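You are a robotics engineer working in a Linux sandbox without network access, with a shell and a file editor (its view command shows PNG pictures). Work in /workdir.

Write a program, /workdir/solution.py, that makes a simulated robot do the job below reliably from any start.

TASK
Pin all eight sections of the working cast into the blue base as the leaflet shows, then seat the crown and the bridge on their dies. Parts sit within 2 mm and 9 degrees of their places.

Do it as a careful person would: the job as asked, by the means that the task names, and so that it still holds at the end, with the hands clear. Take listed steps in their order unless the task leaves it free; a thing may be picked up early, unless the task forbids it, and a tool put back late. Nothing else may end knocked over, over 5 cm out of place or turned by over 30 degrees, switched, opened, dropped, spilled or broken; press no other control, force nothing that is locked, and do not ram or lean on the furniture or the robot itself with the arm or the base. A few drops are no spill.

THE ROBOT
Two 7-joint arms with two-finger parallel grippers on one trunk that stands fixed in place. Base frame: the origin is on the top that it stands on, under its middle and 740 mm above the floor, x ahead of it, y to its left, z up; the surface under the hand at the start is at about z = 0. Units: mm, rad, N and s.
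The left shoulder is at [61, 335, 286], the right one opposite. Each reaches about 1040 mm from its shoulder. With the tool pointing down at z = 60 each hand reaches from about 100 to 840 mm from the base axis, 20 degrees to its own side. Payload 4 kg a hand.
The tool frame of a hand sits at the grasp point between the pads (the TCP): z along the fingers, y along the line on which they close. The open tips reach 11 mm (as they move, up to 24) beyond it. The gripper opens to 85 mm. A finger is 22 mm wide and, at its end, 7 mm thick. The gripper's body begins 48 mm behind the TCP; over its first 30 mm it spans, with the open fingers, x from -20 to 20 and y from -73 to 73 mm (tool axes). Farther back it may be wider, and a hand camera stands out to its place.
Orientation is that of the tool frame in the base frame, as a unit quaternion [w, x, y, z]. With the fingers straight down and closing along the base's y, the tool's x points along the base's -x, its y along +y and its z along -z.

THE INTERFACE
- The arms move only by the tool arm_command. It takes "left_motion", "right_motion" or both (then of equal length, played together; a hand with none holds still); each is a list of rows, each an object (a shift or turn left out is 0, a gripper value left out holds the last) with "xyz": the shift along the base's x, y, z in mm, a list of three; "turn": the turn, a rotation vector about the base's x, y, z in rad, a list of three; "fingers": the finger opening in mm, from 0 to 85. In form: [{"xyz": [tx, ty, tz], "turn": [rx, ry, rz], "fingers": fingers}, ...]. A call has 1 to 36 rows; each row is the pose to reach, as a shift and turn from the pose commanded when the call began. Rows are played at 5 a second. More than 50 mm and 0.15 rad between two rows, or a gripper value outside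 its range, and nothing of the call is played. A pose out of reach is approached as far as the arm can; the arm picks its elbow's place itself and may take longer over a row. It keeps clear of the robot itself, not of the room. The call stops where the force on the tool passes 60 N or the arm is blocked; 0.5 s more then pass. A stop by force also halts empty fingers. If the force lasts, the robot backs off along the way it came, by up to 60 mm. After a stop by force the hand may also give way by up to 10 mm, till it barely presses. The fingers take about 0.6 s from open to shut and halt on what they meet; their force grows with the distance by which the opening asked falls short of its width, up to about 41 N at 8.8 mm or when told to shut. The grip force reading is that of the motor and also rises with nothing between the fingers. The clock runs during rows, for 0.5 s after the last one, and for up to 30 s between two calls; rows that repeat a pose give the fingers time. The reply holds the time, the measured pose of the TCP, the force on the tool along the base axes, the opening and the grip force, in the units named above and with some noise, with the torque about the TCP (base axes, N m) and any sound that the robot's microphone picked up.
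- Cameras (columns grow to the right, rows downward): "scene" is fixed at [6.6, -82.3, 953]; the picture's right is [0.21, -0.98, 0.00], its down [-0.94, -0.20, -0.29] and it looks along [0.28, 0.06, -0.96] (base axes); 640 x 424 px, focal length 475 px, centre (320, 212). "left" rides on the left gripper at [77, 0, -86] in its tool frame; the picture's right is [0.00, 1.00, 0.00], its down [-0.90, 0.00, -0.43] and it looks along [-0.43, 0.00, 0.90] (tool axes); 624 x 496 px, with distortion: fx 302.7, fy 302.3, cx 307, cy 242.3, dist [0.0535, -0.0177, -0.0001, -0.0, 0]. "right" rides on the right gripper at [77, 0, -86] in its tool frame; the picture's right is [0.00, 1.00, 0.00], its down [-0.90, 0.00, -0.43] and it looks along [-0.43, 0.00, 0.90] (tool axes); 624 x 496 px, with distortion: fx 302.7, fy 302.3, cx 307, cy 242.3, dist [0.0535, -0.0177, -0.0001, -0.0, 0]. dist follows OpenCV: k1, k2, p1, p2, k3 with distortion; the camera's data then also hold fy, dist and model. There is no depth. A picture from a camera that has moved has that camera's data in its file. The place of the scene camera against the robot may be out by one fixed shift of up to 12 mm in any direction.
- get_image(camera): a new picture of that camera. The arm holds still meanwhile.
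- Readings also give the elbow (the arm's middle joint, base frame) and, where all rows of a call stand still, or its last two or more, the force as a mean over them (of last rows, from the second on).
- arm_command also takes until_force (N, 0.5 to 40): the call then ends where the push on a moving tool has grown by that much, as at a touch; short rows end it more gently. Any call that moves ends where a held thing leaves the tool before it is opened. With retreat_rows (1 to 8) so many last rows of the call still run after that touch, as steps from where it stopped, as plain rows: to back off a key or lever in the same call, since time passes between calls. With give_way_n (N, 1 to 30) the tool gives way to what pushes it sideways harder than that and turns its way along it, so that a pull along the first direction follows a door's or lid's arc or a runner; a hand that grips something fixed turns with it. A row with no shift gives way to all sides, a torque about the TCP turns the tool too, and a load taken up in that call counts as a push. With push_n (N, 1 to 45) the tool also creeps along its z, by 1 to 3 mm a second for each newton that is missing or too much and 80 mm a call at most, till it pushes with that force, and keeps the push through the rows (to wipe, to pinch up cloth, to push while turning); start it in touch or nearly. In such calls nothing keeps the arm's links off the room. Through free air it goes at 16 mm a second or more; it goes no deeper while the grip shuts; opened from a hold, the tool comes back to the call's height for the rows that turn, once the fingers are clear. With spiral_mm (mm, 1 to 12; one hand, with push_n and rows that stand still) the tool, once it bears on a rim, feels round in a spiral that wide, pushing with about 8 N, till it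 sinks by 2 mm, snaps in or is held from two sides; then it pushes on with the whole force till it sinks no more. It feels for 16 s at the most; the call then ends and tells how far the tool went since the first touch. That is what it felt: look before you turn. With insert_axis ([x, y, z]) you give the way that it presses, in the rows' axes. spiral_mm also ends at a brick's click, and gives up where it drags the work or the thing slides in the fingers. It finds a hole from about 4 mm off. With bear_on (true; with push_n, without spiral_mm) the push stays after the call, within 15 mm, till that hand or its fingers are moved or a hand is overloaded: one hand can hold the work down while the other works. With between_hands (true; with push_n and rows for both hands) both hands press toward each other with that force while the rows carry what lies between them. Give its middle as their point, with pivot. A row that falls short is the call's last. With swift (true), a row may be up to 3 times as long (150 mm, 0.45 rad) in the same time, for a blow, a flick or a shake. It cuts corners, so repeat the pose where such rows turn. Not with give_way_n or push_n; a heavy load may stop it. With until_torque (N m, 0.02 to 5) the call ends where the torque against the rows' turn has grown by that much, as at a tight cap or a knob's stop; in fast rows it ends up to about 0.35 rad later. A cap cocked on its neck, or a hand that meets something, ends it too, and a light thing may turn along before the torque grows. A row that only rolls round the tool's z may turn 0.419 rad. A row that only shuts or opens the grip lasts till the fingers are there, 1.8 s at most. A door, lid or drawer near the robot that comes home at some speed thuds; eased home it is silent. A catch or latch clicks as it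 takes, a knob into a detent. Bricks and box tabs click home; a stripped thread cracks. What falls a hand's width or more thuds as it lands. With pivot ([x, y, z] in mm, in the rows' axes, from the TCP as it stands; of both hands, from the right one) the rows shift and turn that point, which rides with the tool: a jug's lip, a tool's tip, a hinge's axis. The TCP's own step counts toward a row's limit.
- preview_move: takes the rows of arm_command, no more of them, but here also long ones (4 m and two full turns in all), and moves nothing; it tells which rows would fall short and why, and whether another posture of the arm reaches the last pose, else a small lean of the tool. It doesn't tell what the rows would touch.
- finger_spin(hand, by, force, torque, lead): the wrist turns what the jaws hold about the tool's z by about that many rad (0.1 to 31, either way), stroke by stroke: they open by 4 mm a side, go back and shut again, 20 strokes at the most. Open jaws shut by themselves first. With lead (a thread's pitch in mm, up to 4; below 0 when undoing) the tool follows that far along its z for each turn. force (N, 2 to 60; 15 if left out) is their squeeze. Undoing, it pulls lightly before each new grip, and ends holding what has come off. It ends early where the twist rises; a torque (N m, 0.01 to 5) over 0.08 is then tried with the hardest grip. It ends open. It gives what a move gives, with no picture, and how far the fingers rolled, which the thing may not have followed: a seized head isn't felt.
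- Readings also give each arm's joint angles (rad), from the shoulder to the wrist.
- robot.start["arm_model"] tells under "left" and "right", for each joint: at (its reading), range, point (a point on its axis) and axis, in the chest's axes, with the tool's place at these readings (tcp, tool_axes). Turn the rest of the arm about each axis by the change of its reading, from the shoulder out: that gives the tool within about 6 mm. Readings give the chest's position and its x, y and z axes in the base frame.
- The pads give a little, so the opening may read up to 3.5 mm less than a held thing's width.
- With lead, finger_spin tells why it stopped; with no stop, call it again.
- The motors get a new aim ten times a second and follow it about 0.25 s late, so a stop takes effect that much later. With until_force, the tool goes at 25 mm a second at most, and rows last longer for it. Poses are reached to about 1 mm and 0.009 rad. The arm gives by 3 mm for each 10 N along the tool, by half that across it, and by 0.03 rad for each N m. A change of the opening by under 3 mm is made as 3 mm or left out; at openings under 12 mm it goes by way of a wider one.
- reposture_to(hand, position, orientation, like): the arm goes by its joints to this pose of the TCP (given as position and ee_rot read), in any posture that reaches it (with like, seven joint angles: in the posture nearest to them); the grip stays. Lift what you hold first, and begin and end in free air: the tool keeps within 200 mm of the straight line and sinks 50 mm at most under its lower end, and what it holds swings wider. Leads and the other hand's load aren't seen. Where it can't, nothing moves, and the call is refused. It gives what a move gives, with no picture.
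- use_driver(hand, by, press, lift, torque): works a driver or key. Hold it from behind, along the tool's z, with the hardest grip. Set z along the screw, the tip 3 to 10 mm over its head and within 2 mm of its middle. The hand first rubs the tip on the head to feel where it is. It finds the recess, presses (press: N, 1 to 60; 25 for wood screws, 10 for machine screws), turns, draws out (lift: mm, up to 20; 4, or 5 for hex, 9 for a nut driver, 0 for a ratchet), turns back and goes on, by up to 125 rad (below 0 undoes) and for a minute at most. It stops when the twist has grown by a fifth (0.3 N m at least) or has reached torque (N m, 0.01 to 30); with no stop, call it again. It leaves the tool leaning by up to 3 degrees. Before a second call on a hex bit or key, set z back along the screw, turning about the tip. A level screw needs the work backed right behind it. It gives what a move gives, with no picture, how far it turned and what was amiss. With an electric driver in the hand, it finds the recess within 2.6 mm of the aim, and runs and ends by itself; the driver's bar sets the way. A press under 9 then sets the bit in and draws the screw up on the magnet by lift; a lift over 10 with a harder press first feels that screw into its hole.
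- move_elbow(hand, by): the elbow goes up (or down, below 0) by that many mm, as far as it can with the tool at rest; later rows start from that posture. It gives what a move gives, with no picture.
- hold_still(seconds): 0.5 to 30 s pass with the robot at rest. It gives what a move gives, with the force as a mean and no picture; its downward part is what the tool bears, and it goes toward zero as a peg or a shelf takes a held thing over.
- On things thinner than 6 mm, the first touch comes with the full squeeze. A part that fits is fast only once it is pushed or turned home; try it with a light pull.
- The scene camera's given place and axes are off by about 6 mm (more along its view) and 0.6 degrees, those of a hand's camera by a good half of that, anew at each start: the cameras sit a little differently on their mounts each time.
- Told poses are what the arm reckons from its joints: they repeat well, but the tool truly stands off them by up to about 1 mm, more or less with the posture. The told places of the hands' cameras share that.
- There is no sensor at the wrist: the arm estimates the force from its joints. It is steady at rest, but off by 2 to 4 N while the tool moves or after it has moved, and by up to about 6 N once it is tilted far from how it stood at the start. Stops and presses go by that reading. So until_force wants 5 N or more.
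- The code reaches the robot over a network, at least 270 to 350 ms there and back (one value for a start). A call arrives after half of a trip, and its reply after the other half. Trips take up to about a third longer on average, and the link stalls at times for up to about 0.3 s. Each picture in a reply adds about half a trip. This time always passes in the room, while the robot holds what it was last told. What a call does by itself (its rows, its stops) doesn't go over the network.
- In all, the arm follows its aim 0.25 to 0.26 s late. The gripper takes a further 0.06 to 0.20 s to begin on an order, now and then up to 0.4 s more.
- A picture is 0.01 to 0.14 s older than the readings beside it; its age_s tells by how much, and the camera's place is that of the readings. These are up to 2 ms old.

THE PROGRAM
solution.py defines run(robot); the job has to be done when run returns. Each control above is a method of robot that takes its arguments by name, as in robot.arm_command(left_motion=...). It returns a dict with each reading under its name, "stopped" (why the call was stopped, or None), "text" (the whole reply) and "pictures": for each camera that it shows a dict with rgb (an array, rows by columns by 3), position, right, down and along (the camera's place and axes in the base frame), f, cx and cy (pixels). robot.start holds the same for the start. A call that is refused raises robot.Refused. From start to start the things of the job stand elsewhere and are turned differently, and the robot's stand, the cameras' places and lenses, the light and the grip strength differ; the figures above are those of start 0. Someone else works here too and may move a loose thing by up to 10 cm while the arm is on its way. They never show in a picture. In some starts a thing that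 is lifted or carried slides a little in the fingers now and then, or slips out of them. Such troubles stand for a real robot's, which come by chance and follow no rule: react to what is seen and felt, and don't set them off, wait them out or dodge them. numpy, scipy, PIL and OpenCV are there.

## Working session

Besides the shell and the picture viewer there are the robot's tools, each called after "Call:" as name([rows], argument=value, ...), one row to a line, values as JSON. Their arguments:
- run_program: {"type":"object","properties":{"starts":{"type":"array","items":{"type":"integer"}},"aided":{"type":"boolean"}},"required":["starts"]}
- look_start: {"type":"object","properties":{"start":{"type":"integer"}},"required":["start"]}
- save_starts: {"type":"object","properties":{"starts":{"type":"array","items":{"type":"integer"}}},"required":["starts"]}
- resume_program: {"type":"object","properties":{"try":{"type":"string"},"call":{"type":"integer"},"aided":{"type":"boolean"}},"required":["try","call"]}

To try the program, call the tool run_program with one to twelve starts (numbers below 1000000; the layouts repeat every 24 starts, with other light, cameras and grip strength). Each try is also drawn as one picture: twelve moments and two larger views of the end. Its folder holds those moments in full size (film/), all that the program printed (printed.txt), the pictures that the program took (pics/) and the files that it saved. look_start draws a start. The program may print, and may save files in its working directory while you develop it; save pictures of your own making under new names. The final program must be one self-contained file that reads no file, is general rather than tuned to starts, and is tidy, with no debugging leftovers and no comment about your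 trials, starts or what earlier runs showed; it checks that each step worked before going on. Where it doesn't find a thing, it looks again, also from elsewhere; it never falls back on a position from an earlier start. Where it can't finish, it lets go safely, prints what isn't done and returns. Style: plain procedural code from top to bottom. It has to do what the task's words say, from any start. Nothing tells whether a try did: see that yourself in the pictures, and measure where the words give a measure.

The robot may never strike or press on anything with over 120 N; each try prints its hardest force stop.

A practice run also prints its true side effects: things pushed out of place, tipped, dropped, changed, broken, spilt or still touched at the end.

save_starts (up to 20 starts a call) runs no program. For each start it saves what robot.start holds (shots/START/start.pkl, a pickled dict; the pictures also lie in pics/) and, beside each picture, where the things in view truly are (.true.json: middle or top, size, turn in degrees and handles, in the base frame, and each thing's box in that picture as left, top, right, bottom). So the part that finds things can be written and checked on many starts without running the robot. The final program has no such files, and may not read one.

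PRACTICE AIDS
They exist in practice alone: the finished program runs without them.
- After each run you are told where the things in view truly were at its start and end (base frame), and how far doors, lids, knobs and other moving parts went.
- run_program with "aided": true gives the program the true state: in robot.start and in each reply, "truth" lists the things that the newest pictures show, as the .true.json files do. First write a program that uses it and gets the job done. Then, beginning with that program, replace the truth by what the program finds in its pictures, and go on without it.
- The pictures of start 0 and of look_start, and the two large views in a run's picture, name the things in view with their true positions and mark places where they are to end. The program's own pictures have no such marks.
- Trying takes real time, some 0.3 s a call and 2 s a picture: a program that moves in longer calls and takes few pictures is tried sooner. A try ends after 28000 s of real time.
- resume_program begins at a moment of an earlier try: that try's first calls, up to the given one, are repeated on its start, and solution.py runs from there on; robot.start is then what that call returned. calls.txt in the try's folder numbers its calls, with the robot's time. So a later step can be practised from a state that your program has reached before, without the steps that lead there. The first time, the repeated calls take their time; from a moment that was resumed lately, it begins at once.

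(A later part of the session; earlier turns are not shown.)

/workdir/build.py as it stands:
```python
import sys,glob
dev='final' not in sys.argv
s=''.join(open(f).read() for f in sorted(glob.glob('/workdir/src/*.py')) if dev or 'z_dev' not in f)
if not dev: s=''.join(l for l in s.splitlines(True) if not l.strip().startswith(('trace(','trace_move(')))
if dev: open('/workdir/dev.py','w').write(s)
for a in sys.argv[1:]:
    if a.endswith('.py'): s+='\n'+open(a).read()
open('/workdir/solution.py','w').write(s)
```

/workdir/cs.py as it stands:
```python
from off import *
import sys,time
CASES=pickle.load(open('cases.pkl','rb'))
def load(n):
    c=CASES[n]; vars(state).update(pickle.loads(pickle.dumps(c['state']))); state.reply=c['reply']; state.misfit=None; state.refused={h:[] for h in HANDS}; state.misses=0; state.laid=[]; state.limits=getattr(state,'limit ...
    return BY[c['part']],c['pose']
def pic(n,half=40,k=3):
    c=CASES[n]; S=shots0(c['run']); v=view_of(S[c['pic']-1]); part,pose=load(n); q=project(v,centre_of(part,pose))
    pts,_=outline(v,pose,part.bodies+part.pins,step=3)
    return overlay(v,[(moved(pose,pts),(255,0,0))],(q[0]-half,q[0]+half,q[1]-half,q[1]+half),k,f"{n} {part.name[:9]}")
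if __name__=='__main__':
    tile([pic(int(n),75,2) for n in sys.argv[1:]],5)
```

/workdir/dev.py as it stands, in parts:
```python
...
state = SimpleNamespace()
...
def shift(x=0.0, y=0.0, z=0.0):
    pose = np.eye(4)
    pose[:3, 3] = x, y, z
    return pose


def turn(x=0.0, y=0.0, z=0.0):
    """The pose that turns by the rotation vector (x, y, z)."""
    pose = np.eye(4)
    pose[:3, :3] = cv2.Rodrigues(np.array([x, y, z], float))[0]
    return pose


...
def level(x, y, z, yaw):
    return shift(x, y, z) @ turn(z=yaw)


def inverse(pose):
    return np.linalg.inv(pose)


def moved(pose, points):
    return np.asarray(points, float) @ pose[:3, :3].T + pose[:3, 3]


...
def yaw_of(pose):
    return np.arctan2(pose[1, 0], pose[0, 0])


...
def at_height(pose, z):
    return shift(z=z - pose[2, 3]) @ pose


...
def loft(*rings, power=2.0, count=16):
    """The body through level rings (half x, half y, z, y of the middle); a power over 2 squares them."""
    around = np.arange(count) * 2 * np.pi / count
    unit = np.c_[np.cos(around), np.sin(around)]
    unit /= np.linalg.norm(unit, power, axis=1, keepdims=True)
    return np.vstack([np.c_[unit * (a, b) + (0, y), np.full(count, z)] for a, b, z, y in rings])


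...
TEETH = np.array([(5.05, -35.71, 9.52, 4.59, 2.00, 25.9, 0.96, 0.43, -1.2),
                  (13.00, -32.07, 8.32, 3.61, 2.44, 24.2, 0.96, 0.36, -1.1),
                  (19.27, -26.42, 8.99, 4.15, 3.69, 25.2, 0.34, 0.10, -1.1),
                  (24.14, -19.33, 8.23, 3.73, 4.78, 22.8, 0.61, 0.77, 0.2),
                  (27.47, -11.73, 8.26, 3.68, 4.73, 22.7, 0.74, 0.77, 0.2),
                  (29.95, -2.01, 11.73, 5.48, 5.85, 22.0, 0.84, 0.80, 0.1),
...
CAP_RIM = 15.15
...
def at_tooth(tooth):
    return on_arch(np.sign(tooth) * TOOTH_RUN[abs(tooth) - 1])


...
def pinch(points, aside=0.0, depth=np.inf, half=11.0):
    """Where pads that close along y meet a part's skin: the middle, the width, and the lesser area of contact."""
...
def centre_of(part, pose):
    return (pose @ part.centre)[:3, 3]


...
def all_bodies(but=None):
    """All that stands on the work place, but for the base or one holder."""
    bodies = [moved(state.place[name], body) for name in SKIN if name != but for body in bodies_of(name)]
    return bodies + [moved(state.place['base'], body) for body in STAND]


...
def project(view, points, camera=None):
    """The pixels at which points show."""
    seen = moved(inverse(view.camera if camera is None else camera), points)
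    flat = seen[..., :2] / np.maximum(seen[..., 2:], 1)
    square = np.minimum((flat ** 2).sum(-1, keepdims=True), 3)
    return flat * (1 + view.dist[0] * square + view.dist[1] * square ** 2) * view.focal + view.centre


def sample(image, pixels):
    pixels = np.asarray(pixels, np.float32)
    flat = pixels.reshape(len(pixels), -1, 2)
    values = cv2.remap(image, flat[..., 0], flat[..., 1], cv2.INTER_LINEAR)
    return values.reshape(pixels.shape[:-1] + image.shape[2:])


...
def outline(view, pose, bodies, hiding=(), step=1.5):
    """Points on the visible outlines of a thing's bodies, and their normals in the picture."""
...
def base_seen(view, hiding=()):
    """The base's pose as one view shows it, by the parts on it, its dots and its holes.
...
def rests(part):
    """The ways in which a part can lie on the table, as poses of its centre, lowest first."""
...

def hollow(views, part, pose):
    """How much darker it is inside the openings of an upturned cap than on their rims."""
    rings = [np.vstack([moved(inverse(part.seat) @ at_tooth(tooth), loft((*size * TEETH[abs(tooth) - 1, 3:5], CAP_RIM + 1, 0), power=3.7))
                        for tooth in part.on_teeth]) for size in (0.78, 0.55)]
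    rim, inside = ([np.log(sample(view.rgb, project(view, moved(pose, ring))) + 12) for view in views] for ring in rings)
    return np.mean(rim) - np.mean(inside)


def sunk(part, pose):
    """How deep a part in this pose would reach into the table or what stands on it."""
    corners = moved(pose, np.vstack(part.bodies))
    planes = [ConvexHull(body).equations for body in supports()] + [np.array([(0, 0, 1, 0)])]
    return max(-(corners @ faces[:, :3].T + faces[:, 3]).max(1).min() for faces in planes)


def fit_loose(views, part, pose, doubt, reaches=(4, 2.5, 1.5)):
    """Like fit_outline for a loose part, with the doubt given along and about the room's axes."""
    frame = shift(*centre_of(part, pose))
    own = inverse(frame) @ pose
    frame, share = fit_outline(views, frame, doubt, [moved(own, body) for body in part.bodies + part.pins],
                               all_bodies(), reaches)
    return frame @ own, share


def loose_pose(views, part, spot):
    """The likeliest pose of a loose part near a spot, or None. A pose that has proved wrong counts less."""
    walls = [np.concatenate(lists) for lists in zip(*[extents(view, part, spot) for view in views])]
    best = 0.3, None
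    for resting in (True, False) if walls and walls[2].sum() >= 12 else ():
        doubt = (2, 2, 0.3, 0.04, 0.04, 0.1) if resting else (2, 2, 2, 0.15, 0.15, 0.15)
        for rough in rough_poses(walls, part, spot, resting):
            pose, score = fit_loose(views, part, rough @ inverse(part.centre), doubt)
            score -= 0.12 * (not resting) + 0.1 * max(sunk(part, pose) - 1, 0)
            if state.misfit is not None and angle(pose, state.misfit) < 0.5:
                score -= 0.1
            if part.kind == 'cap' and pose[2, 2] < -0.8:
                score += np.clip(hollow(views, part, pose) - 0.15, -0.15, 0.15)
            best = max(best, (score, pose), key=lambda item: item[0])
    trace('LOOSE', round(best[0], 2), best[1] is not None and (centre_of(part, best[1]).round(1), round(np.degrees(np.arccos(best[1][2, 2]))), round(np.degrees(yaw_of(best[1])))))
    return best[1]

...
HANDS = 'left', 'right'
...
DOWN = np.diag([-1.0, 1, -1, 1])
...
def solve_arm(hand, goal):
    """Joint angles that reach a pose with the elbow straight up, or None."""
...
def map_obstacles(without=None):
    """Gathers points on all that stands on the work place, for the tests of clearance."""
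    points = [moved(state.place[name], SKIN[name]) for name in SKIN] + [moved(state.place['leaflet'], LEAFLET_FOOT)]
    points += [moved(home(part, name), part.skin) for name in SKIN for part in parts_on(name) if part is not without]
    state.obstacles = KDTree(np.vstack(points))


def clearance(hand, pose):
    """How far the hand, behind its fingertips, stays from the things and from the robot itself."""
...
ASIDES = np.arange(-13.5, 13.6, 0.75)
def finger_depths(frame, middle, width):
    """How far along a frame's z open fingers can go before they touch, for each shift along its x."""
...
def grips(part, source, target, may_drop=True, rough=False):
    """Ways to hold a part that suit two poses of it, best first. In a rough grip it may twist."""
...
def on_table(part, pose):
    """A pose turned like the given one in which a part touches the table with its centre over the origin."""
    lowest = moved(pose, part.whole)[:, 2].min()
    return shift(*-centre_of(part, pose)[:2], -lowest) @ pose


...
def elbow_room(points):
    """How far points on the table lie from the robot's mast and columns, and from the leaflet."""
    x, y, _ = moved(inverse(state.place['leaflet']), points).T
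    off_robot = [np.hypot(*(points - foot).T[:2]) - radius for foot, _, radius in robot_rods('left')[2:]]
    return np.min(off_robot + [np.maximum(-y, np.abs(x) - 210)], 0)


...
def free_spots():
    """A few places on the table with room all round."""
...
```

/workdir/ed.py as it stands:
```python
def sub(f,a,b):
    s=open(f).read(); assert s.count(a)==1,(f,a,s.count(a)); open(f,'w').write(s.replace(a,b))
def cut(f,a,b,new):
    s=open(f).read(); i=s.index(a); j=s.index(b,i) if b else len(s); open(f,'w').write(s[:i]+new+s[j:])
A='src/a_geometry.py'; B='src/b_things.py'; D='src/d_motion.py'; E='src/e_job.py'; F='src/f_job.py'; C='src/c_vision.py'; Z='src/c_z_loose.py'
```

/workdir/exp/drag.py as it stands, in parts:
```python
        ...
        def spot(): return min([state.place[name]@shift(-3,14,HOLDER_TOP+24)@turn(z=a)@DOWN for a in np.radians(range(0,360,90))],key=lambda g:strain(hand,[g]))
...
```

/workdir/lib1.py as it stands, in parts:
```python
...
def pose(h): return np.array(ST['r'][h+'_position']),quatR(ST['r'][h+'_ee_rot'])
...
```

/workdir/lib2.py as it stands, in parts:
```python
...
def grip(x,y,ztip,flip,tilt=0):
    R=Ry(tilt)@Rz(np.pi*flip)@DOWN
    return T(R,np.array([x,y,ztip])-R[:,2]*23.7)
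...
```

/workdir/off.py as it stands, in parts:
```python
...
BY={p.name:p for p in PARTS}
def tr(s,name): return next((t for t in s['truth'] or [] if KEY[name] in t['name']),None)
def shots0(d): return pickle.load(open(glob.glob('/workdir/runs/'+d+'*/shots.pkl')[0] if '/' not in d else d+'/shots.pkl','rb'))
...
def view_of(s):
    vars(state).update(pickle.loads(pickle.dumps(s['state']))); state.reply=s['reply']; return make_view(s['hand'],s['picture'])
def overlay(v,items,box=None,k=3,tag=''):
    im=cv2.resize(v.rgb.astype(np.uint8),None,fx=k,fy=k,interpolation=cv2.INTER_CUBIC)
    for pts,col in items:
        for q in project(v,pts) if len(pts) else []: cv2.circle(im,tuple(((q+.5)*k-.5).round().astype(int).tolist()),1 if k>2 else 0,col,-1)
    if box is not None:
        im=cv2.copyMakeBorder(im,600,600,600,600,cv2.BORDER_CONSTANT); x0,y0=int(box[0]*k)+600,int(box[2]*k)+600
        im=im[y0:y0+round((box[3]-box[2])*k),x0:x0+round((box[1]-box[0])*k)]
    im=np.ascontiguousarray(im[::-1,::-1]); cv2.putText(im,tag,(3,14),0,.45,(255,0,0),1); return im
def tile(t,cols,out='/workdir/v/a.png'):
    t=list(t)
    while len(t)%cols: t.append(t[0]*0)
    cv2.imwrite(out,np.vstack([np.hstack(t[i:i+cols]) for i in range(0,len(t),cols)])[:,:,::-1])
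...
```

```bash
cd /workdir && export OMP_NUM_THREADS=1; sed -n 40,90p fake.py; cat exp/drag.py | head -30; cat mkresume.py exp/resume.py
```

```text
                for one,other,radius in robot_rods(hand):
                    rod=np.subtract(other,one); ne=one+np.clip((balls-one)@rod/(rod@rod),0,1)[:,None]*rod
                    if np.min(np.linalg.norm(balls-ne,axis=1)-radius-GUARD_BALLS[:,3])<-4: return n+1,'body'
            a=p
    def arm_command(s,**kw):
        hand,a,P=s.poses(kw); b=s.bad(hand,a,P)
        if b and a[2,3]<300: NOTES.append(f'!{b[1]}:{sys._getframe(3).f_code.co_name}')
        if hasattr(state,'obstacles'):
            c=min(np.min(state.obstacles.query(moved(p,HAND_BALLS[:,:3]))[0]-HAND_BALLS[:,3]) for p in P)
            if c<-1 and sys._getframe(3).f_code.co_name!='haul': NOTES.append(f'!hit{c:.0f}:{sys._getframe(3).f_code.co_name}')
        return s.put(hand,P[-1])
    def preview_move(s,**kw):
        b=s.bad(*s.poses(kw)); return {'text':f'fall short: row {b[0]} ({b[1]})' if b else 'ok'}
    def reposture_to(s,hand,position,orientation,like):
        p=shift(*position); p[:3,:3]=Rotation.from_quat(np.roll(orientation,-1)).as_matrix(); return s.put(hand,p)
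def patch():
    dev.look=lambda hand: SimpleNamespace(tool=tool(hand),hand=hand)
    dev.locate=lambda *a:True; dev.fit_held=lambda v,p,h:h; dev.sitting=lambda *a:1; dev.views_round=lambda *a,**k:[]
    dev.holding=lambda h:state.loaded; dev.finger_gap=lambda h:state.asked[h]+3.4*state.loaded
    dev.calibrate=lambda h:True; dev.fit_loose=lambda v,p,s,d:(s,1); dev.trace_move=lambda *a:None
    def tr(*a):
        if a[0]=='=====': NOTES.append('|'+a[1][:3])
        elif a[0]=='plan': NOTES.append(f"{a[2][0]}{a[1]:.1f}"+('' if abs(a[3][1])<.05 and abs(a[5])>0 else 'x'))
        elif a[0]=='HAUL': NOTES.append(f'H{a[1][0]}')
        elif a[0]=='RELAY' and a[1]<40: NOTES.append('RELAY')
    dev.trace=tr
def job(seed):
    patch(); NOTES.clear(); t=time.time(); pl=place_of(seed) if seed<24 else random_place(seed)
    begin(Fake()); state.place=pl
    for h in HANDS: state.aim[h]=shift(280,660*SIDE[h],HIGH)@DOWN; state.reply=state.robot.put(h,state.aim[h])
    _sd=dev.set_down
    def sd(part,hand,held,pose): _sd(part,hand,held,pose); state.lying=pose; NOTES.append('DOWN')
    dev.set_down=sd; dev.find=lambda part:state.lying
    try:
        prepare()
        for p in PARTS:
            dev.trace('=====',p.name)
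            if not fit_in(p): NOTES.append('FAIL')
    except Exception: NOTES.append(traceback.format_exc())
    dev.set_down=_sd
    o=[]
    for n in NOTES:
        if not o or n!=o[-1] or n[0]!='!': o.append(n)
    return f'{seed} '+' '.join(o).replace(' |','|')+f' {time.time()-t:.0f}s'
if __name__=='__main__':
    import multiprocessing as mp
    A=[n for a in sys.argv[1:] for n in (range(*map(int,a.split(':'))) if ':' in a else [int(a)])]
    for r in mp.Pool(2).imap(job,A): print(r,flush=True)
def _run(robot):
    begin(robot); survey(); map_obstacles()
    hand='right'; calibrate(hand); rng=np.random.default_rng(0); R=[]
    fingers(hand,14)
    for k in range(36):
        p=PARTS[k%10]; goal=min([shift(z=50)@home(p,'base')@turn(z=a)@DOWN for a in (0,np.pi)],key=lambda g:strain(hand,[g]))
        if not np.isfinite(strain(hand,[goal])) or not travel(hand,shift(z=30)@goal): continue
        e0=(tool(hand)-goal)[:2,3]
        lower(hand,shift(z=15)@goal,step=2); e1=(tool(hand)-goal)[:2,3]
        c=(0,1,0.7)[k%3]
        lower(hand,shift(*-c*e1,4)@goal,step=1); e2=(tool(hand)-goal)[:2,3]
        lower(hand,shift(*-c*e1,-5)@goal,step=1); e3=(tool(hand)-goal)[:2,3]
        R.append(np.r_[c,e0,e1,e2,e3])
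    R=np.array(R); np.save('R.npy',R)
    name='right holder'
    for force,d in (8,(30,0)),(20,(-20,20)),(12,(0,-25)):
        fingers(hand,70)
        def spot(): return min([state.place[name]@shift(-3,14,HOLDER_TOP+24)@turn(z=a)@DOWN for a in np.radians(range(0,360,90))],key=lambda g:strain(hand,[g]))
        travel(hand,shift(z=95)@spot()); locate(look(hand),name); fingers(hand,0); g=spot()
        travel(hand,shift(z=40)@g); trace('left',lower(hand,shift(z=-3)@g))
        send(hand,steps_to(state.aim[hand],shift(*d)@state.aim[hand],3),push_n=force); trace(state.reply['text'][:300])
        state.aim[hand]=tool(hand); move(hand,[shift(z=95)@tool(hand)]); fingers(hand,70)
        b=state.place[name]; locate(look(hand),name); trace('DRAG',force,d,(state.place[name]-b)[:2,3],np.degrees(yaw_of(state.place[name])-yaw_of(b)))
import pickle,sys,base64
S=pickle.load(open(f'runs/{sys.argv[1]}/shots.pkl','rb')); st=S[int(sys.argv[2])]['state']
open('exp/resume.py','w').write(f"""import base64
def resume(robot):
    vars(state).update(pickle.loads(base64.b64decode({base64.b64encode(pickle.dumps(st))!r})))
    state.robot=robot; state.reply=robot.start
    if 'left_position' not in state.reply: state.reply=robot.hold_still(seconds=0.5)
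    state.aim={{h:tool(h) for h in HANDS}}
""")
import base64
def resume(robot):
    vars(state).update(pickle.loads(base64.b64decode(b'gASVlQwAAAAAAAB9lCiMBW1vZGVslH2UKIwEbGVmdJR9lCiMAmF0lF2UKEc/6ptm+TNdJUc/44w/PgNwzkc/wxn3+MqBmUc/6jjFQ2uPm0e/tilzltCRfUc/+3E2pAD7qUdAA128qWkadmWMBXJhbmdllF2UKF2UKEfACG9EkSmIkEdACG9EkSmIkGVdlChHwAGXxvvSc9ZHQAGXxvvSc9ZlXZQoR8AIb0SRKYiQR0AIb0SRKYiQZV2UKEc/od+5OJtSAEdABD7vXsgMdGVdlChHwAhvRJEpiJBHQAhvRJEpiJBlXZQoR8AAVhkRSP2gR0AAVhkRSP2gZV2UKEfACG9EkSmIkEdACG9EkSmIkGVljAVwb2ludJRdlChdlChHQE4AAAAAAABHQHSgAAAAAABHwGAJmZmZmZplXZQoR0BQAAAAAAAAR0B02ZmZmZmaRwAAAAAAAAAAZV2UKEdAYsAAAAAAAEdAbxZmZmZmZkdAZYzMzMzMzWVdlChHQGxmZmZmZmZHQGNWZmZmZmZHQHWBmZmZmZplXZQoR0B3nmZmZmZmR0ArZmZmZmZmR0B3XMzMzMzNZV2UKEdAfIgAAAAAAEfAS8zMzMzMzUdAeFGZmZmZmmVdlChHQHyGZmZmZmZHwEvzMzMzMzNHQGuzMzMzMzNlZYwEYXhpc5RdlChdlChHAAAAAAAAAABHAAAAAAAAAABHv/AAAAAAAABlXZQoRz/npRGc4HX3Rz/lj8UEgW8ARwAAAAAAAAAAZV2UKEc/2LxqfvnbI0e/2yEtdzGPxUc/6jYRNATqS2VdlChHP+TBVMmF8G9HP+gznA6+36RHP7XWOIZZSvVlXZQoRz/nxqfvnbItR7/k6XjU/fO2Rz/ChYeT3Zf2ZV2UKEc/5SLQ5WBBiUc/6AaNuLrHEUe/M6kqMFUyYWVdlChHP0BiTdLxqfxHv0o24uscQy1Hv/AAAAAAAABlZYwGc2xpZGVzlF2UKImJiYmJiYlljAN0Y3CUXZQoR0B8iAAAAAAAR8BMAAAAAAAAR0BT5mZmZmZmZYwJdG9vbF9heGVzlF2UKF2UKEe/8AAAAAAAAEc/RvAGjbi6x0e/QGJN0vGp/GVdlChHP0bwBo24usdHP/AAAAAAAABHv0o24uscQy1lXZQoRz9AYk3S8an8R79KNuLrHEMtR7/wAAAAAAAAZWV1jAVyaWdodJR9lChoBV2UKEe/0I3irDIikkc/18I7eVLSNUc/4PTG5tm+TUc/9mKMvRJEpke/x9v0h/y5JEc/9r7ALy+YdEfAAtdY4hllLGVoB12UKF2UKEfACG9EkSmIkEdACG9EkSmIkGVdlChHwAGXxvvSc9ZHQAGXxvvSc9ZlXZQoR8AIb0SRKYiQR0AIb0SRKYiQZV2UKEc/od+5OJtSAEdABD7vXsgMdGVdlChHwAhvRJEpiJBHQAhvRJEpiJBlXZQoR8AAVhkRSP2gR0AAVhkRSP2gZV2UKEfACG9EkSmIkEdACG9EkSmIkGVlaBBdlChdlChHQE4AAAAAAABHwHSgAAAAAABHwGAJmZmZmZplXZQoR0BNTMzMzMzNR8B08zMzMzMzRwAAAAAAAAAAZV2UKEdAYFmZmZmZmkfAdo5mZmZmZkdAaIMzMzMzM2VdlChHQGoZmZmZmZpHwHd8zMzMzM1HQHhwAAAAAABlXZQoR0B2azMzMzMzR8CAKZmZmZmaR0B2azMzMzMzZV2UKEdAew5mZmZmZkfAgnmZmZmZmkdAdW5mZmZmZmVdlChHQHsOZmZmZmZHwIJ4AAAAAABHQGXwAAAAAABlZWgZXZQoXZQoRwAAAAAAAAAARwAAAAAAAAAARz/wAAAAAAAAZV2UKEc/0F1jiGWUr0c/7vAGjbi6x0cAAAAAAAAAAGVdlChHv9ZwOvt+kQBHP7e7L+xW1dBHv+3SH/LkjoplXZQoRz/locrAgxJvRz/m1qFh5PdmR7/Hdl/YraufZV2UKEe/5locrAgxJ0c/5mWUr08NhEc/wxj8UEgW8GVdlChHP+amTC+De0pHP+aa1Cw8nu1HAAAAAAAAAABlXZQoRz8zqSowVTJhR78zqSowVTJhRz/wAAAAAAAAZWVoIl2UKImJiYmJiYllaCRdlChHQHsOZmZmZmZHwIJ4AAAAAABHQECzMzMzMzNlaCZdlChdlChHv/AAAAAAAABHvxo24uscQy1HPzOpKjBVMmFlXZQoR78aNuLrHEMtRz/wAAAAAAAARz8zqSowVTJhZV2U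KEe/M6kqMFUyYUc/M6kqMFUyYUe/8AAAAAAAAGVldXWMBWNoZXN0lF2UKEc/uZmZmZmZmke/uZmZmZmZmkdAcdmZmZmZmmWMA2FpbZR9lCiMBGxlZnSUjBZudW1weS5fY29yZS5tdWx0aWFycmF5lIwMX3JlY29uc3RydWN0lJOUjAVudW1weZSMB25kYXJyYXmUk5RLAIWUQwFilIeUUpQoSwFLBEsEhpRoVIwFZHR5cGWUk5SMAmY4lImIh5RSlChLA4wBPJROTk5K/////0r/////SwB0lGKJQ4Bkwrt6jHzvvzbE+bZL1sa/wNn3o5ehXT9R7hig1VBvQFe1oW9O1sa/lnBj14987z/ue6pkbj3zvoG+J3TRYGXAK3LFLycaXb/9Z1Dfb1Q2v+JS5pH8/++/m3JVcjNebkAAAAAAAAAAAAAAAAAAAAAAAAAAAAAAAAAAAAAAAADwP5R0lGKMBXJpZ2h0lGhTaFZLAIWUaFiHlFKUKEsBSwRLBIaUaGCJQ4AAAAAAAADwvwAAAAAAAAAAAAAAAAAAAAAAAAAAAIBxQAAAAAAAAAAAAAAAAAAA8D8AAAAAAAAAAAAAAAAAoITAAAAAAAAAAAAAAAAAAAAAAAAAAAAAAPC/AAAAAADAd0AAAAAAAAAAAAAAAAAAAAAAAAAAAAAAAAAAAAAAAADwP5R0lGJ1jARiYXNllH2UaFBoU2hWSwCFlGhYh5RSlChLAUsESwSGlGhgiUOA5YIh45rHWj/hvNgy/f/vP6QXaTK4Cqs+woR7Z4OXb0B/xNgy/f/vv9sTB+Oax1o/KMpx01hPnz6LA1yplglpwECii7K0OJ8+vNKpxUIRq76/8P/////vP9pQkFssAE9AAAAAAAAAAAAAAAAAAAAAAAAAAAAAAAAAAAAAAAAA8D+UdJRic4wKY2FtZXJhX2ZpeJR9lGhQaFNoVksAhZRoWIeUUpQoSwFLBoWUaGCJQzBPae+23ngLwI9Z5iY2ov0/PI6o68Qn+T/8W9psoN51PwEMlJSzAGc/SrmBAvL+VT+UdJRic4wFdGFrZW6Uj5QojBF0d28tbW9sYXIgc2VjdGlvbpSMEXRvb3RobGVzcyBzZWN0aW9ulIwUc2luZ2xlIG1vbGFyIHNlY3Rpb26UjA9pbmNpc29yIHNlY3Rpb26UjAlncmVlbiBkaWWUjAZicmlkZ2WUjAdyZWQgZGlllIwIYmx1ZSBkaWWUjAVjcm93bpSME3RocmVlLXRvb3RoIHNlY3Rpb26UkIwGc2VhdGVklI+UKGh+aH9ogGiBaIJog2iEaIVohmiHkIwEYnVzeZRoUIwFcGxhY2WUfZQoaGxocIwHbGVhZmxldJRoU2hWSwCFlGhYh5RSlChLAUsESwSGlGhgiUOA/NF15uwsp7wAAAAAAADwPwAAAAAAAAAAAAAAAADYd0AAAAAAAADwv/zRdebsLKe8AAAAAAAAAAAAAAAAAABvwAAAAAAAAAAAAAAAAAAAAAAAAAAAAADwPwAAAAAAAAAAAAAAAAAAAAAAAAAAAAAAAAAAAAAAAAAAAAAAAAAA8D+UdJRijAxyaWdodCBob2xkZXKUaFNoVksAhZRoWIeUUpQoSwFLBEsEhpRoYIlDgP0jkd3xHNq/+NJjRRY37T9+1+fhmUCvPs1YGnZHXXBAUaxjRRY37b/WaJHd8RzavyNzH8LSK7g+GDw+LpzMdsCRT/yVg3G8Phxetuu/nZG+N8z/////7z9V42BT6eTwPwAAAAAAAAAAAAAAAAAAAAAAAAAAAAAAAAAAAAAAAPA/lHSUYowLbGVmdCBob2xkZXKUaFNoVksAhZRoWIeUUpQoSwFLBEsEhpRoYIlDgOfXvOhGdtI/2lQ7bsCj7j/6ZA/vgvnlvofwA9H1IWlA8VzjbcCj7r8KJ/HoRnbSP2aPlMPzWgI/mdA29ROIUMDHrVp/5CgDP49P0o1B0nG+0jmk////7z/5CWo61evwPwAAAAAAAAAAAAAAAAAAAAAAAAAAAAAAAAAAAAAAAPA/lHSUYnV1Lg==')))
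    state.robot=robot; state.reply=robot.start
    if 'left_position' not in state.reply: state.reply=robot.hold_still(seconds=0.5)
    state.aim={h:tool(h) for h in HANDS}
```

```bash
cd /workdir && grep -l DRAG runs/*/log.txt | head -3; grep -h DRAG runs/*/log.txt | cut -c1-150 | head
```

```text
runs/024_start25/log.txt
 595.5 DRAG 8 (30, 0) [0.49 0.18] -0.03680071999390916
 615.9 DRAG 20 (-20, 20) [0.48 0.01] -0.010718936696534872
 636.2 DRAG 12 (0, -25) [ -0.04 -13.3 ] -1.0611241810176586
```

```bash
cd /workdir && export OMP_NUM_THREADS=1; python cs.py 20 21 54 60; cat > t51.py <<'E'
from cs import *
for n in sys.argv[1:]:
    part,src=load(int(n)); map_obstacles(); c=centre_of(part,src)
    print(n,part.name,c.round(),src[2,:3].round(2),'r',np.hypot(*moved(inverse(state.place['base']),c)[:2]+(0,3.4)).round(),'room',elbow_room(c[None]).round())
    p=level(*free_spots()[0],0)@on_table(part,src)
    H=grips(part,src,p,may_drop=False,rough=True); o=''
    for h in H[:12]:
        o+=f' {round(np.degrees(np.arccos(-(src@h.grip)[2,2])))}°w{h.width:.0f}:'
        for hand in HANDS:
            for f in 0,np.pi:
                g=src@h.grip@turn(z=f); j=solve_arm(hand,g); lim=state.limits[hand]
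                o+='c' if clearance(hand,g)<=0 else 'r' if j is None else str(1+np.minimum(j-lim[:,0],lim[:,1]-j).argmin()) if np.minimum(j-lim[:,0],lim[:,1]-j).min()<.015 else '+'
        o+=f'{max(clearance("left",src@h.grip@turn(z=f)) for f in (0,np.pi)):.0f}'
    print('   ',len(H),o)
E
python t51.py 20 21 54 60
```

```text
20 single molar section [ 200. -134.    6.] [-1.   -0.02  0.  ] r 64.0 room [92.]
    0 
21 toothless section [ 307. -184.    4.] [ 1.   -0.06 -0.01] r 59.0 room [22.]
    0 
54 single molar section [ 219. -150.    6.] [ 1.   -0.    0.01] r 58.0 room [150.]
    0 
60 toothless section [ 223. -261.    7.] [ 0.02  0.95 -0.31] r 66.0 room [99.]/workdir/t51.py:8: RuntimeWarning: invalid value encountered in arccos
  o+=f' {round(np.degrees(np.arccos(-(src@h.grip)[2,2])))}°w{h.width:.0f}:'
Traceback (most recent call last):
  File "/workdir/t51.py", line 8, in <module>
    o+=f' {round(np.degrees(np.arccos(-(src@h.grip)[2,2])))}°w{h.width:.0f}:'
           ~~~~~^^^^^^^^^^^^^^^^^^^^^^^^^^^^^^^^^^^^^^^^^^^
ValueError: cannot convert float NaN to integer
```

View /workdir/v/a.png

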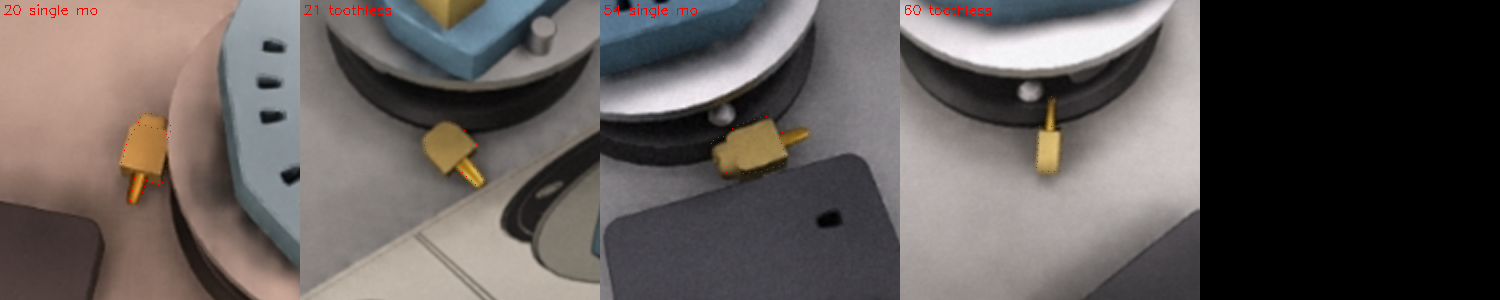

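```bash
cd /workdir && export OMP_NUM_THREADS=1; cat > t52.py <<'E'
from cs import *
T=[]; a=np.radians(np.arange(0,360,3))
ring=lambda r,z:moved(state.place['base'],np.c_[r*np.cos(a),r*np.sin(a)-3.4,np.full(len(a),z-62.)])
for n in 20,21,54,60:
    c=CASES[n]; S=shots0(c['run'])
    for k in 2,1:
        v=view_of(S[c['pic']-k+(n==20 and k==2)*2]); part,pose=load(n); q=project(v,centre_of(part,pose))
        T.append(overlay(v,[(ring(56,0),(255,0,0)),(ring(50,0),(0,255,0)),(ring(50,10),(0,255,255)),(ring(56.3,46),(0,0,255))],(q[0]-90,q[0]+90,q[1]-75,q[1]+75),2.2,str(n)))
tile(T,4)
E
python t52.py
```

```text
(no output)
```

View /workdir/v/a.png

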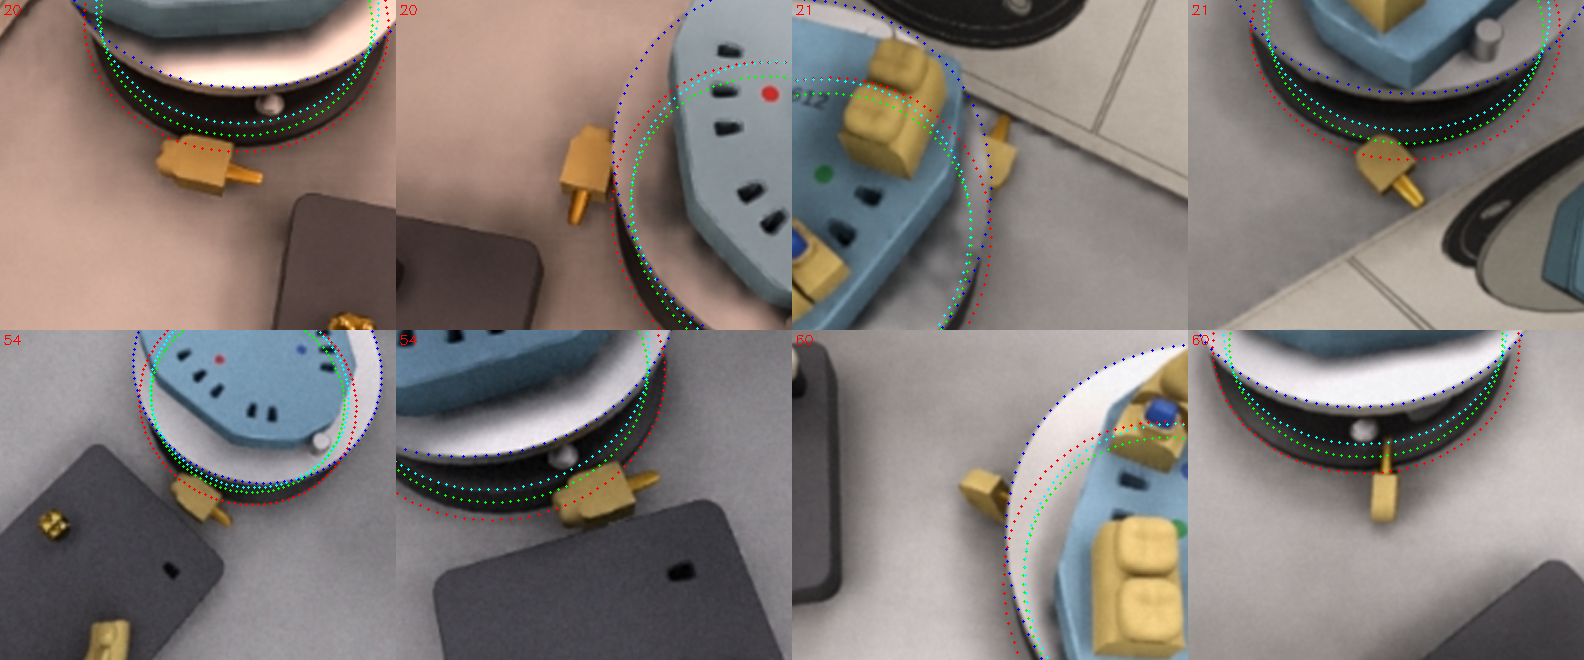

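```bash
cd /workdir && export OMP_NUM_THREADS=1; sed -i 's/np.arccos(-(src@h.grip)\[2,2\])/np.arccos(-(src@h.grip)[2,2].clip(-1,1))/' t51.py; python t51.py 60; cat > t53.py <<'E'
from cs import *
n=int(sys.argv[1]); part,src=load(n); map_obstacles(without=part)
for yaw in range(0,180,15):
    line=inverse(src)@level(*centre_of(part,src),np.radians(yaw)); o=''
    for tilt in (-48,-32,-16,0,16,32,48):
        frame=line@turn(y=np.radians(tilt))@DOWN; pts=moved(inverse(frame),part.whole); m,w,_=pinch(pts)
        widest=pts[np.abs(pts[:,1]-m)>w/2-.25]; d=finger_depths(src@frame,m,w)-2
        ok=[a for a,dd in zip(ASIDES,d) if abs(pinch(pts,a,dd-1,9)[1]-w)<.5 and pinch(pts,a,dd-1,9)[2]>1]
        o+=f' | {d.max():5.1f} {widest[:,2].min():4.1f} {len(ok):2d}'
    print(yaw,round(w,1),o)
E
python t53.py 20; python t53.py 54
```

```text
60 toothless section [ 223. -261.    7.] [ 0.02  0.95 -0.31] r 66.0 room [99.]
    5  4°w8:cccc-2 4°w8:cccc-5 60°w8:cccc-4 0°w9:cccc-1 0°w13:cccc-5
0 27.7  | -11.1 -10.9  0 | -10.7 -8.1  0 |  -9.8 -4.5  0 | -42.3 -2.7  0 | -55.0 -3.9  0 | -55.1 -4.8  0 | -58.5 -5.3  0
15 21.9  | -15.4 -13.6  0 | -13.9 -9.9  0 | -41.0 -6.9  0 | -42.3 -5.6  0 | -58.8 -4.1  0 | -55.9 -5.5  0 | -59.8 -6.6  0
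30 18.4  | -31.5 -9.8  0 | -36.1 -9.1  0 | -45.3 -7.6  0 | -42.3 -5.6  0 | -58.5 -4.2  0 | -60.2 -6.1  0 | -59.7 -7.4  0
45 15.0  | -45.1 -11.5  0 | -48.1 -10.3  0 | -45.9 -8.3  0 | -43.9 -5.7  0 | -58.3 -5.0  0 | -55.3 -4.3  0 | -48.3 -3.3  0
60 17.3  | -58.9 -9.8  0 | -48.0 -9.0  0 | -49.5 -7.4  0 | -51.4 -5.3  0 | -46.4 -4.6  0 | -41.0 -6.5  0 | -21.5 -7.9  0
75 21.1  | -59.8 -7.8  0 | -58.2 -7.5  0 | -57.9 -6.7  0 | -54.1 -5.3  0 | -42.9 -3.9  0 | -13.4 -5.3  0 | -14.8 -6.3  0
90 26.4  | -58.9 -10.9  0 | -57.5 -8.9  0 | -58.4 -5.2  0 | -42.3 -5.3  0 |  -9.7 -3.8  0 |  -9.4 -4.8  0 | -10.3 -5.5  0
105 30.8  | -59.2 -7.8  0 | -56.6 -5.4  0 | -58.6 -2.5  0 | -27.6 -2.9  0 |  -2.3 -3.5  0 |  -7.0 -3.9  0 |  -6.1 -4.0  0
120 33.1  | -59.4 -4.7  0 | -55.8 -3.5  0 | -43.3 -3.6  0 |  -8.6 -3.8  0 |  -7.7 -3.6  0 |  -8.0 -3.2  0 |  -7.4 -2.6  0
135 33.1  | -59.8 -4.8  0 | -56.7 -4.8  0 | -43.3 -4.6  0 | -14.4 -4.5  0 | -15.7 -4.9  0 |  -6.6 -5.4  0 | -18.2 -5.6  0
150 33.4  | -58.8 -1.5  0 | -57.9 -2.4  0 | -43.3 -3.1  0 | -13.8 -3.6  0 |  -6.2 -3.8  0 |  -3.6 -3.7  0 |  -0.8 -4.0  0
165 31.6  | -59.7 -3.0  0 | -55.7 -3.2  0 | -43.2 -3.0  0 | -13.8 -2.7  0 |  -8.0 -3.1  0 |  -7.0 -5.5  0 |  -5.6 -7.4  0
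0 18.2  | -31.9 -9.4  0 | -30.9 -8.6  0 | -45.4 -7.2  0 | -47.9 -5.2  0 | -59.5 -4.5  0 | -58.6 -6.4  0 | -59.3 -7.8  0
15 15.0  | -35.0 -11.1  0 | -46.1 -9.9  0 | -47.7 -7.9  0 | -57.8 -5.7  0 | -58.7 -4.9  0 | -59.1 -3.8  0 | -60.0 -2.5  0
30 17.3  | -48.4 -10.2  0 | -52.9 -9.3  0 | -50.6 -7.8  0 | -58.5 -5.6  0 | -52.9 -4.0  0 | -52.6 -6.0  0 | -57.3 -7.6  0
45 21.2  | -59.9 -8.2  0 | -58.4 -7.9  0 | -58.9 -7.0  0 | -57.8 -5.6  0 | -48.6 -4.0  0 | -48.6 -5.6  0 | -42.4 -6.7  0
60 26.5  | -59.3 -11.5  0 | -55.6 -8.8  0 | -56.7 -4.8  0 | -50.8 -5.6  0 | -46.4 -3.8  0 | -32.3 -4.9  0 | -34.3 -5.6  0
75 30.9  | -59.4 -8.2  0 | -53.4 -6.0  0 | -50.3 -3.3  0 | -42.3 -2.9  0 | -42.2 -3.4  0 | -27.6 -3.7  0 | -28.3 -3.7  0
90 33.2  | -59.8 -4.9  0 | -53.8 -3.6  0 | -50.9 -3.4  0 | -42.3 -3.3  0 | -20.8 -3.0  0 | -23.3 -2.5  0 | -22.8 -1.8  0
105 33.2  | -59.3 -5.2  0 | -55.9 -5.1  0 | -43.4 -4.8  0 | -14.4 -4.6  0 | -19.1 -4.7  0 |  -7.5 -4.4  0 |  -6.4 -3.8  0
120 33.3  | -58.8 -1.5  0 | -57.5 -2.3  0 | -43.3 -3.0  0 | -14.4 -3.3  0 | -18.0 -3.5  0 | -17.5 -3.3  0 | -17.3 -3.8  0
135 31.5  | -59.7 -3.6  0 | -58.1 -3.7  0 | -43.3 -3.5  0 | -14.4 -3.1  0 | -18.6 -2.9  0 | -19.1 -5.3  0 | -18.3 -7.4  0
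150 27.6  | -58.9 -5.3  0 | -55.3 -4.7  0 | -55.9 -3.7  0 | -42.3 -2.5  0 | -20.2 -4.6  0 | -22.4 -8.0  0 | -21.7 -10.6  0
165 21.8  | -59.9 -6.1  0 | -53.8 -5.1  0 | -50.7 -3.8  0 | -42.3 -5.2  0 | -28.5 -6.4  0 | -26.1 -9.7  0 | -26.8 -13.5  0
```

```bash
cd /workdir && export OMP_NUM_THREADS=1; cat > e8.py <<'E'
from ed import *
# --- caps: rims of the openings as part of the outline
cut(Z,'def hollow(','def sunk(','''def openings(part):
    """Thin lids on the openings of a cap. Their rims show clearly when it lies upturned."""
    sizes = {tooth: TEETH[abs(tooth) - 1, 3:5] * (0.82, 0.84) - (0.8, 0.9) for tooth in part.on_teeth if not part.pins}
    return [moved(inverse(at_height(part.seat, 0)) @ at_tooth(tooth),
                  loft((*size, CAP_RIM - 0.02, 0), (*size, CAP_RIM - 0.05, 0), power=3.7)) for tooth, size in sizes.items()]


''')
sub(Z,'''[moved(own, body) for body in part.bodies + part.pins],
                               all_bodies(), reaches)''','''bodies, all_bodies(), reaches)''')
sub(Z,'''    own = inverse(frame) @ pose
''','''    own = inverse(frame) @ pose
    bodies = [moved(own, body) for body in part.bodies + part.pins + openings(part)]
''')
sub(Z,'''            if part.kind == 'cap' and pose[2, 2] < -0.8:
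                score += np.clip(hollow(views, part, pose) - 0.15, -0.15, 0.15)
''','')
E
python e8.py; python build.py; python t50.py cap
```

```text
027/18#235c 0/180,179,0.64!!; 027/18#243c 0/180,-1,0.69!!; 027/19#165c 0/180,176,0.66!!; 027/8#129c 0/180,2,0.61!!; 030/53#72c 78/90,4,0.6; 030/53#80c 89/90,-180,0.53; 030/53#88c 96/90,-3,0.7; 030/53#96c 97/90,-0,0.68; 030/53#104c 96/90,-180,0.73; 030/53#112c 89/90,-1,0.66; 030/53#120c 96/90,-3,0.56; 030/53#128c 96/90,1,0.67; 030/53#136c 96/90,79,0.58; 030/55#90b 1/0,1,0.49; 030/55#103c 0/0,2,0.8; 030/55#117c 76/0,-90,0.5!!; 030/55#124c 101/0,-83,0.47!!; 030/55#132c 0/0,2,0.75; 030/59#96b 179/176,-2,0.42; 030/59#104b 81/176,-7,0.46!!; 030/59#112b 81/176,-2,0.46!!; 030/59#120b 81/176,-1,0.45!!; 030/59#128b 82/176,1,0.47!!; 030/59#136b 179/176,2,0.46; 030/59#144b 179/176,-0,0.44; 030/59#152b 121/176,2,0.43!!; 030/59#176b 81/176,-0,0.46!!; 030/59#184b 81/176,-5,0.44!!; 030/59#192b 95/176,-2,0.44!!; 030/61#113c 0/0,-2,0.9; 030/63#74c 0/0,-2,0.65; 030/63#81c 0/0,179,0.69; 030/63#95c 77/0,-97,0.44!!; 030/63#109c 0/0,-179,0.64; 030/63#117c 0/0,0,0.82
35 15
```

```bash
cd /workdir && export OMP_NUM_THREADS=1; cat > t54.py <<'E'
from off import *
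import sys
T=[]
for run,n,name in [('027_start18',235,'crown'),('027_start8',129,'crown'),('030_start59',104,'bridge'),('030_start59',128,'bridge')]:
    S=shots0(run); sh=[s for s in S[n-2:n+1] if s['by']=='views_from']; views=[view_of(s) for s in sh]; part=BY[name]
    for v in views: v.camera=state.place['base']@inverse(base_seen(v))@v.camera
    t=next(tr(s,part.name) for s in sh if tr(s,part.name)); spot=np.array(t['centre'])
    up=min(rests(part),key=lambda p:p[2,2])@inverse(part.centre)
    pose=shift(*spot[:2])@turn(z=np.radians(t['yaw'])-yaw_of(up))@up
    pose,sc=fit_loose(views,part,pose,(2,2,1,.06,.06,.1)); print(t,centre_of(part,pose).round(1),sc,pose[2,:3].round(2))
    for v in views[:3]:
        q=project(v,spot); h=32 if name=='bridge' else 18
        T.append(overlay(v,[(moved(pose,outline(v,pose,part.bodies+openings(part),step=2.5)[0]),(255,0,0))],(q[0]-h,q[0]+h,q[1]-h,q[1]+h),126/h,str(n))[:250,:250])
tile(T,6)
E
python t54.py
```

```text
{'name': 'metal crown', 'centre': [279.0, 340.0, 4.0], 'size': [11.0, 11.0, 8.0], 'yaw': 67.0, 'tilt': 180, 'foot_top_z': [0.0, 8.0]} [280.1 339.7   3.5] 0.6257202 [ 0.01 -0.02 -1.  ]
{'name': 'metal crown', 'centre': [311.0, -30.0, 4.0], 'size': [11.0, 11.0, 8.0], 'yaw': 174.0, 'tilt': 180, 'foot_top_z': [0.0, 8.0]} [312.8 -29.7   3.5] 0.528 [-0.01 -0.01 -1.  ]
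{'name': 'zirconia bridge', 'centre': [443.0, -459.0, 4.0], 'size': [28.0, 13.0, 9.0], 'yaw': -50.0, 'tilt': 176, 'foot_top_z': [-1.0, 10.0]} [ 442.  -458.6    3.3] 0.44889858 [-0.03 -0.01 -1.  ]
{'name': 'zirconia bridge', 'centre': [441.0, -460.0, 4.0], 'size': [28.0, 13.0, 9.0], 'yaw': -90.0, 'tilt': 176, 'foot_top_z': [-1.0, 10.0]} [ 440.2 -460.5    3.9] 0.4510458 [-0.03 -0.02 -1.  ]
```

View /workdir/v/a.png

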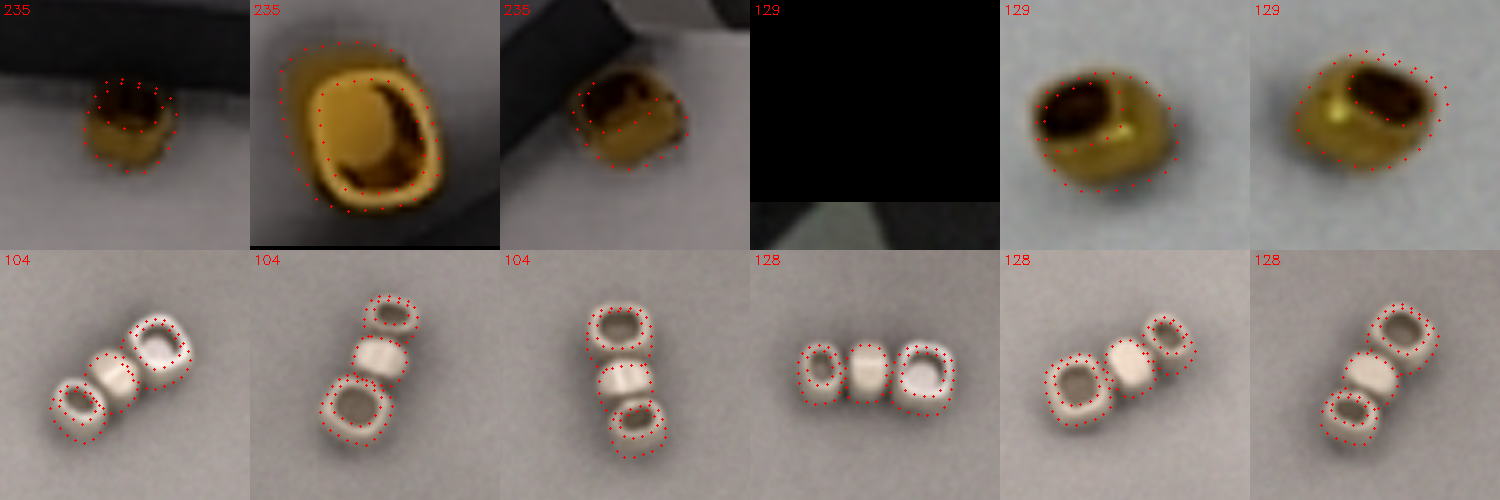

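```bash
cd /workdir && export OMP_NUM_THREADS=1; cat > t55.py <<'E'
from off import *
import dev
C=[]
for run,n,name in [('027_start18',235,'crown'),('027_start8',129,'crown'),('027_start19',165,'crown'),('030_start59',104,'bridge'),('030_start59',128,'bridge'),('030_start59',152,'bridge')]:
    S=shots0(run); sh=[s for s in S[n-2:n+1] if s['by']=='views_from']; views=[view_of(s) for s in sh]; part=BY[name]
    for v in views: v.camera=state.place['base']@inverse(base_seen(v))@v.camera
    t=next(tr(s,part.name) for s in sh if tr(s,part.name)); spot=np.array(t['centre'])
    up=min(rests(part),key=lambda p:p[2,2])@inverse(part.centre)
    C.append((views,part,shift(*spot[:2])@turn(z=np.radians(t['yaw'])-yaw_of(up))@up,dict(state.place),dict(state.where)))
for wall,pw,dz in [(w,p,z) for w in (1.0,1.3,1.6) for p in (2.6,3.7) for z in (0,.4)]:
    dev.openings=lambda part:[moved(inverse(at_height(part.seat,0))@at_tooth(t),loft(*[(*(TEETH[abs(t)-1,3:5]*(.82,.84)-(wall,wall+.1)),CAP_RIM-e-dz,0) for e in (.02,.05)],power=pw)) for t in part.on_teeth]
    o=[]
    for views,part,pose,state.place,state.where in C: o.append(fit_loose(views,part,pose,(2,2,1,.06,.06,.1))[1])
    print(wall,pw,dz,np.round(o,2),np.mean(o).round(3))
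E
python t55.py
```

```text
1.0 2.6 0 [0.61 0.55 0.61 0.61 0.57 0.47] 0.57
1.0 2.6 0.4 [0.63 0.51 0.67 0.59 0.55 0.47] 0.569
1.0 3.7 0 [0.64 0.54 0.65 0.53 0.52 0.43] 0.55
1.0 3.7 0.4 [0.61 0.51 0.72 0.5  0.5  0.41] 0.54
1.3 2.6 0 [0.54 0.58 0.59 0.63 0.56 0.49] 0.566
1.3 2.6 0.4 [0.56 0.56 0.6  0.6  0.55 0.47] 0.555
1.3 3.7 0 [0.58 0.55 0.57 0.63 0.56 0.47] 0.562
1.3 3.7 0.4 [0.57 0.51 0.62 0.6  0.56 0.46] 0.553
1.6 2.6 0 [0.44 0.6  0.58 0.5  0.51 0.42] 0.509
1.6 2.6 0.4 [0.46 0.63 0.58 0.49 0.5  0.42] 0.512
1.6 3.7 0 [0.47 0.59 0.59 0.51 0.53 0.43] 0.521
1.6 3.7 0.4 [0.47 0.62 0.57 0.55 0.53 0.43] 0.528
```

```bash
cd /workdir && export OMP_NUM_THREADS=1; cat > e9.py <<'E'
from ed import *
cut(Z,'def openings(','def sunk(','''def openings(part, wider=0.0):
    """Thin lids on the openings of a cap. Their rims show clearly when it lies upturned."""
    lids = []
    for tooth in part.on_teeth if part.kind == 'cap' else ():
        size = TEETH[abs(tooth) - 1, 3:5] * 0.83 - 1.25 + wider
        lid = loft((*size, CAP_RIM - 0.02, 0), (*size, CAP_RIM - 0.05, 0), power=2.8)
        lids.append(moved(inverse(at_height(part.seat, 0)) @ at_tooth(tooth), lid))
    return lids


def hollow(views, part, pose):
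    """How much darker it is inside the openings of an upturned cap than on their rims."""
    rings = [moved(pose, np.vstack(openings(part, wider))) for wider in (0.6, -0.6)]
    rim, inside = ([np.log(sample(view.rgb, project(view, ring)) + 12) for view in views] for ring in rings)
    return np.mean(rim) - np.mean(inside)


''')
sub(Z,'''            best = max(best, (score, pose)''','''            if part.kind == 'cap' and pose[2, 2] < -0.8:
                score += np.clip(hollow(views, part, pose) - 0.1, -0.15, 0.2)
            best = max(best, (score, pose)''')
E
python e9.py; python build.py; python t50.py cap
```

```text
027/18#235c 180/180,178,0.76; 027/18#243c 180/180,178,0.78; 027/19#165c 179/180,179,0.74; 027/8#129c 180/180,1,0.79; 030/53#72c 78/90,180,0.6; 030/53#80c 96/90,-180,0.53; 030/53#88c 96/90,-2,0.67; 030/53#96c 96/90,-1,0.67; 030/53#104c 96/90,-179,0.71; 030/53#112c 79/90,-179,0.64; 030/53#120c 99/90,-180,0.57; 030/53#128c 97/90,1,0.66; 030/53#136c 96/90,79,0.62; 030/55#90b 1/0,1,0.49; 030/55#103c 0/0,2,0.8; 030/55#117c 76/0,90,0.49!!; 030/55#124c 118/0,-160,0.45!!; 030/55#132c 0/0,2,0.75; 030/59#96b 177/176,-1,0.75; 030/59#104b 177/176,-0,0.82; 030/59#112b 178/176,-0,0.72; 030/59#120b 177/176,1,0.84; 030/59#128b 178/176,-0,0.77; 030/59#136b 178/176,-1,0.79; 030/59#144b 178/176,-0,0.72; 030/59#152b 179/176,3,0.63; 030/59#176b 179/176,0,0.73; 030/59#184b 177/176,-1,0.78; 030/59#192b 178/176,1,0.79; 030/61#113c 0/0,-2,0.9; 030/63#74c 0/0,-2,0.65; 030/63#81c 0/0,179,0.69; 030/63#95c 77/0,-97,0.44!!; 030/63#109c 0/0,-179,0.64; 030/63#117c 0/0,0,0.82
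35 3
```

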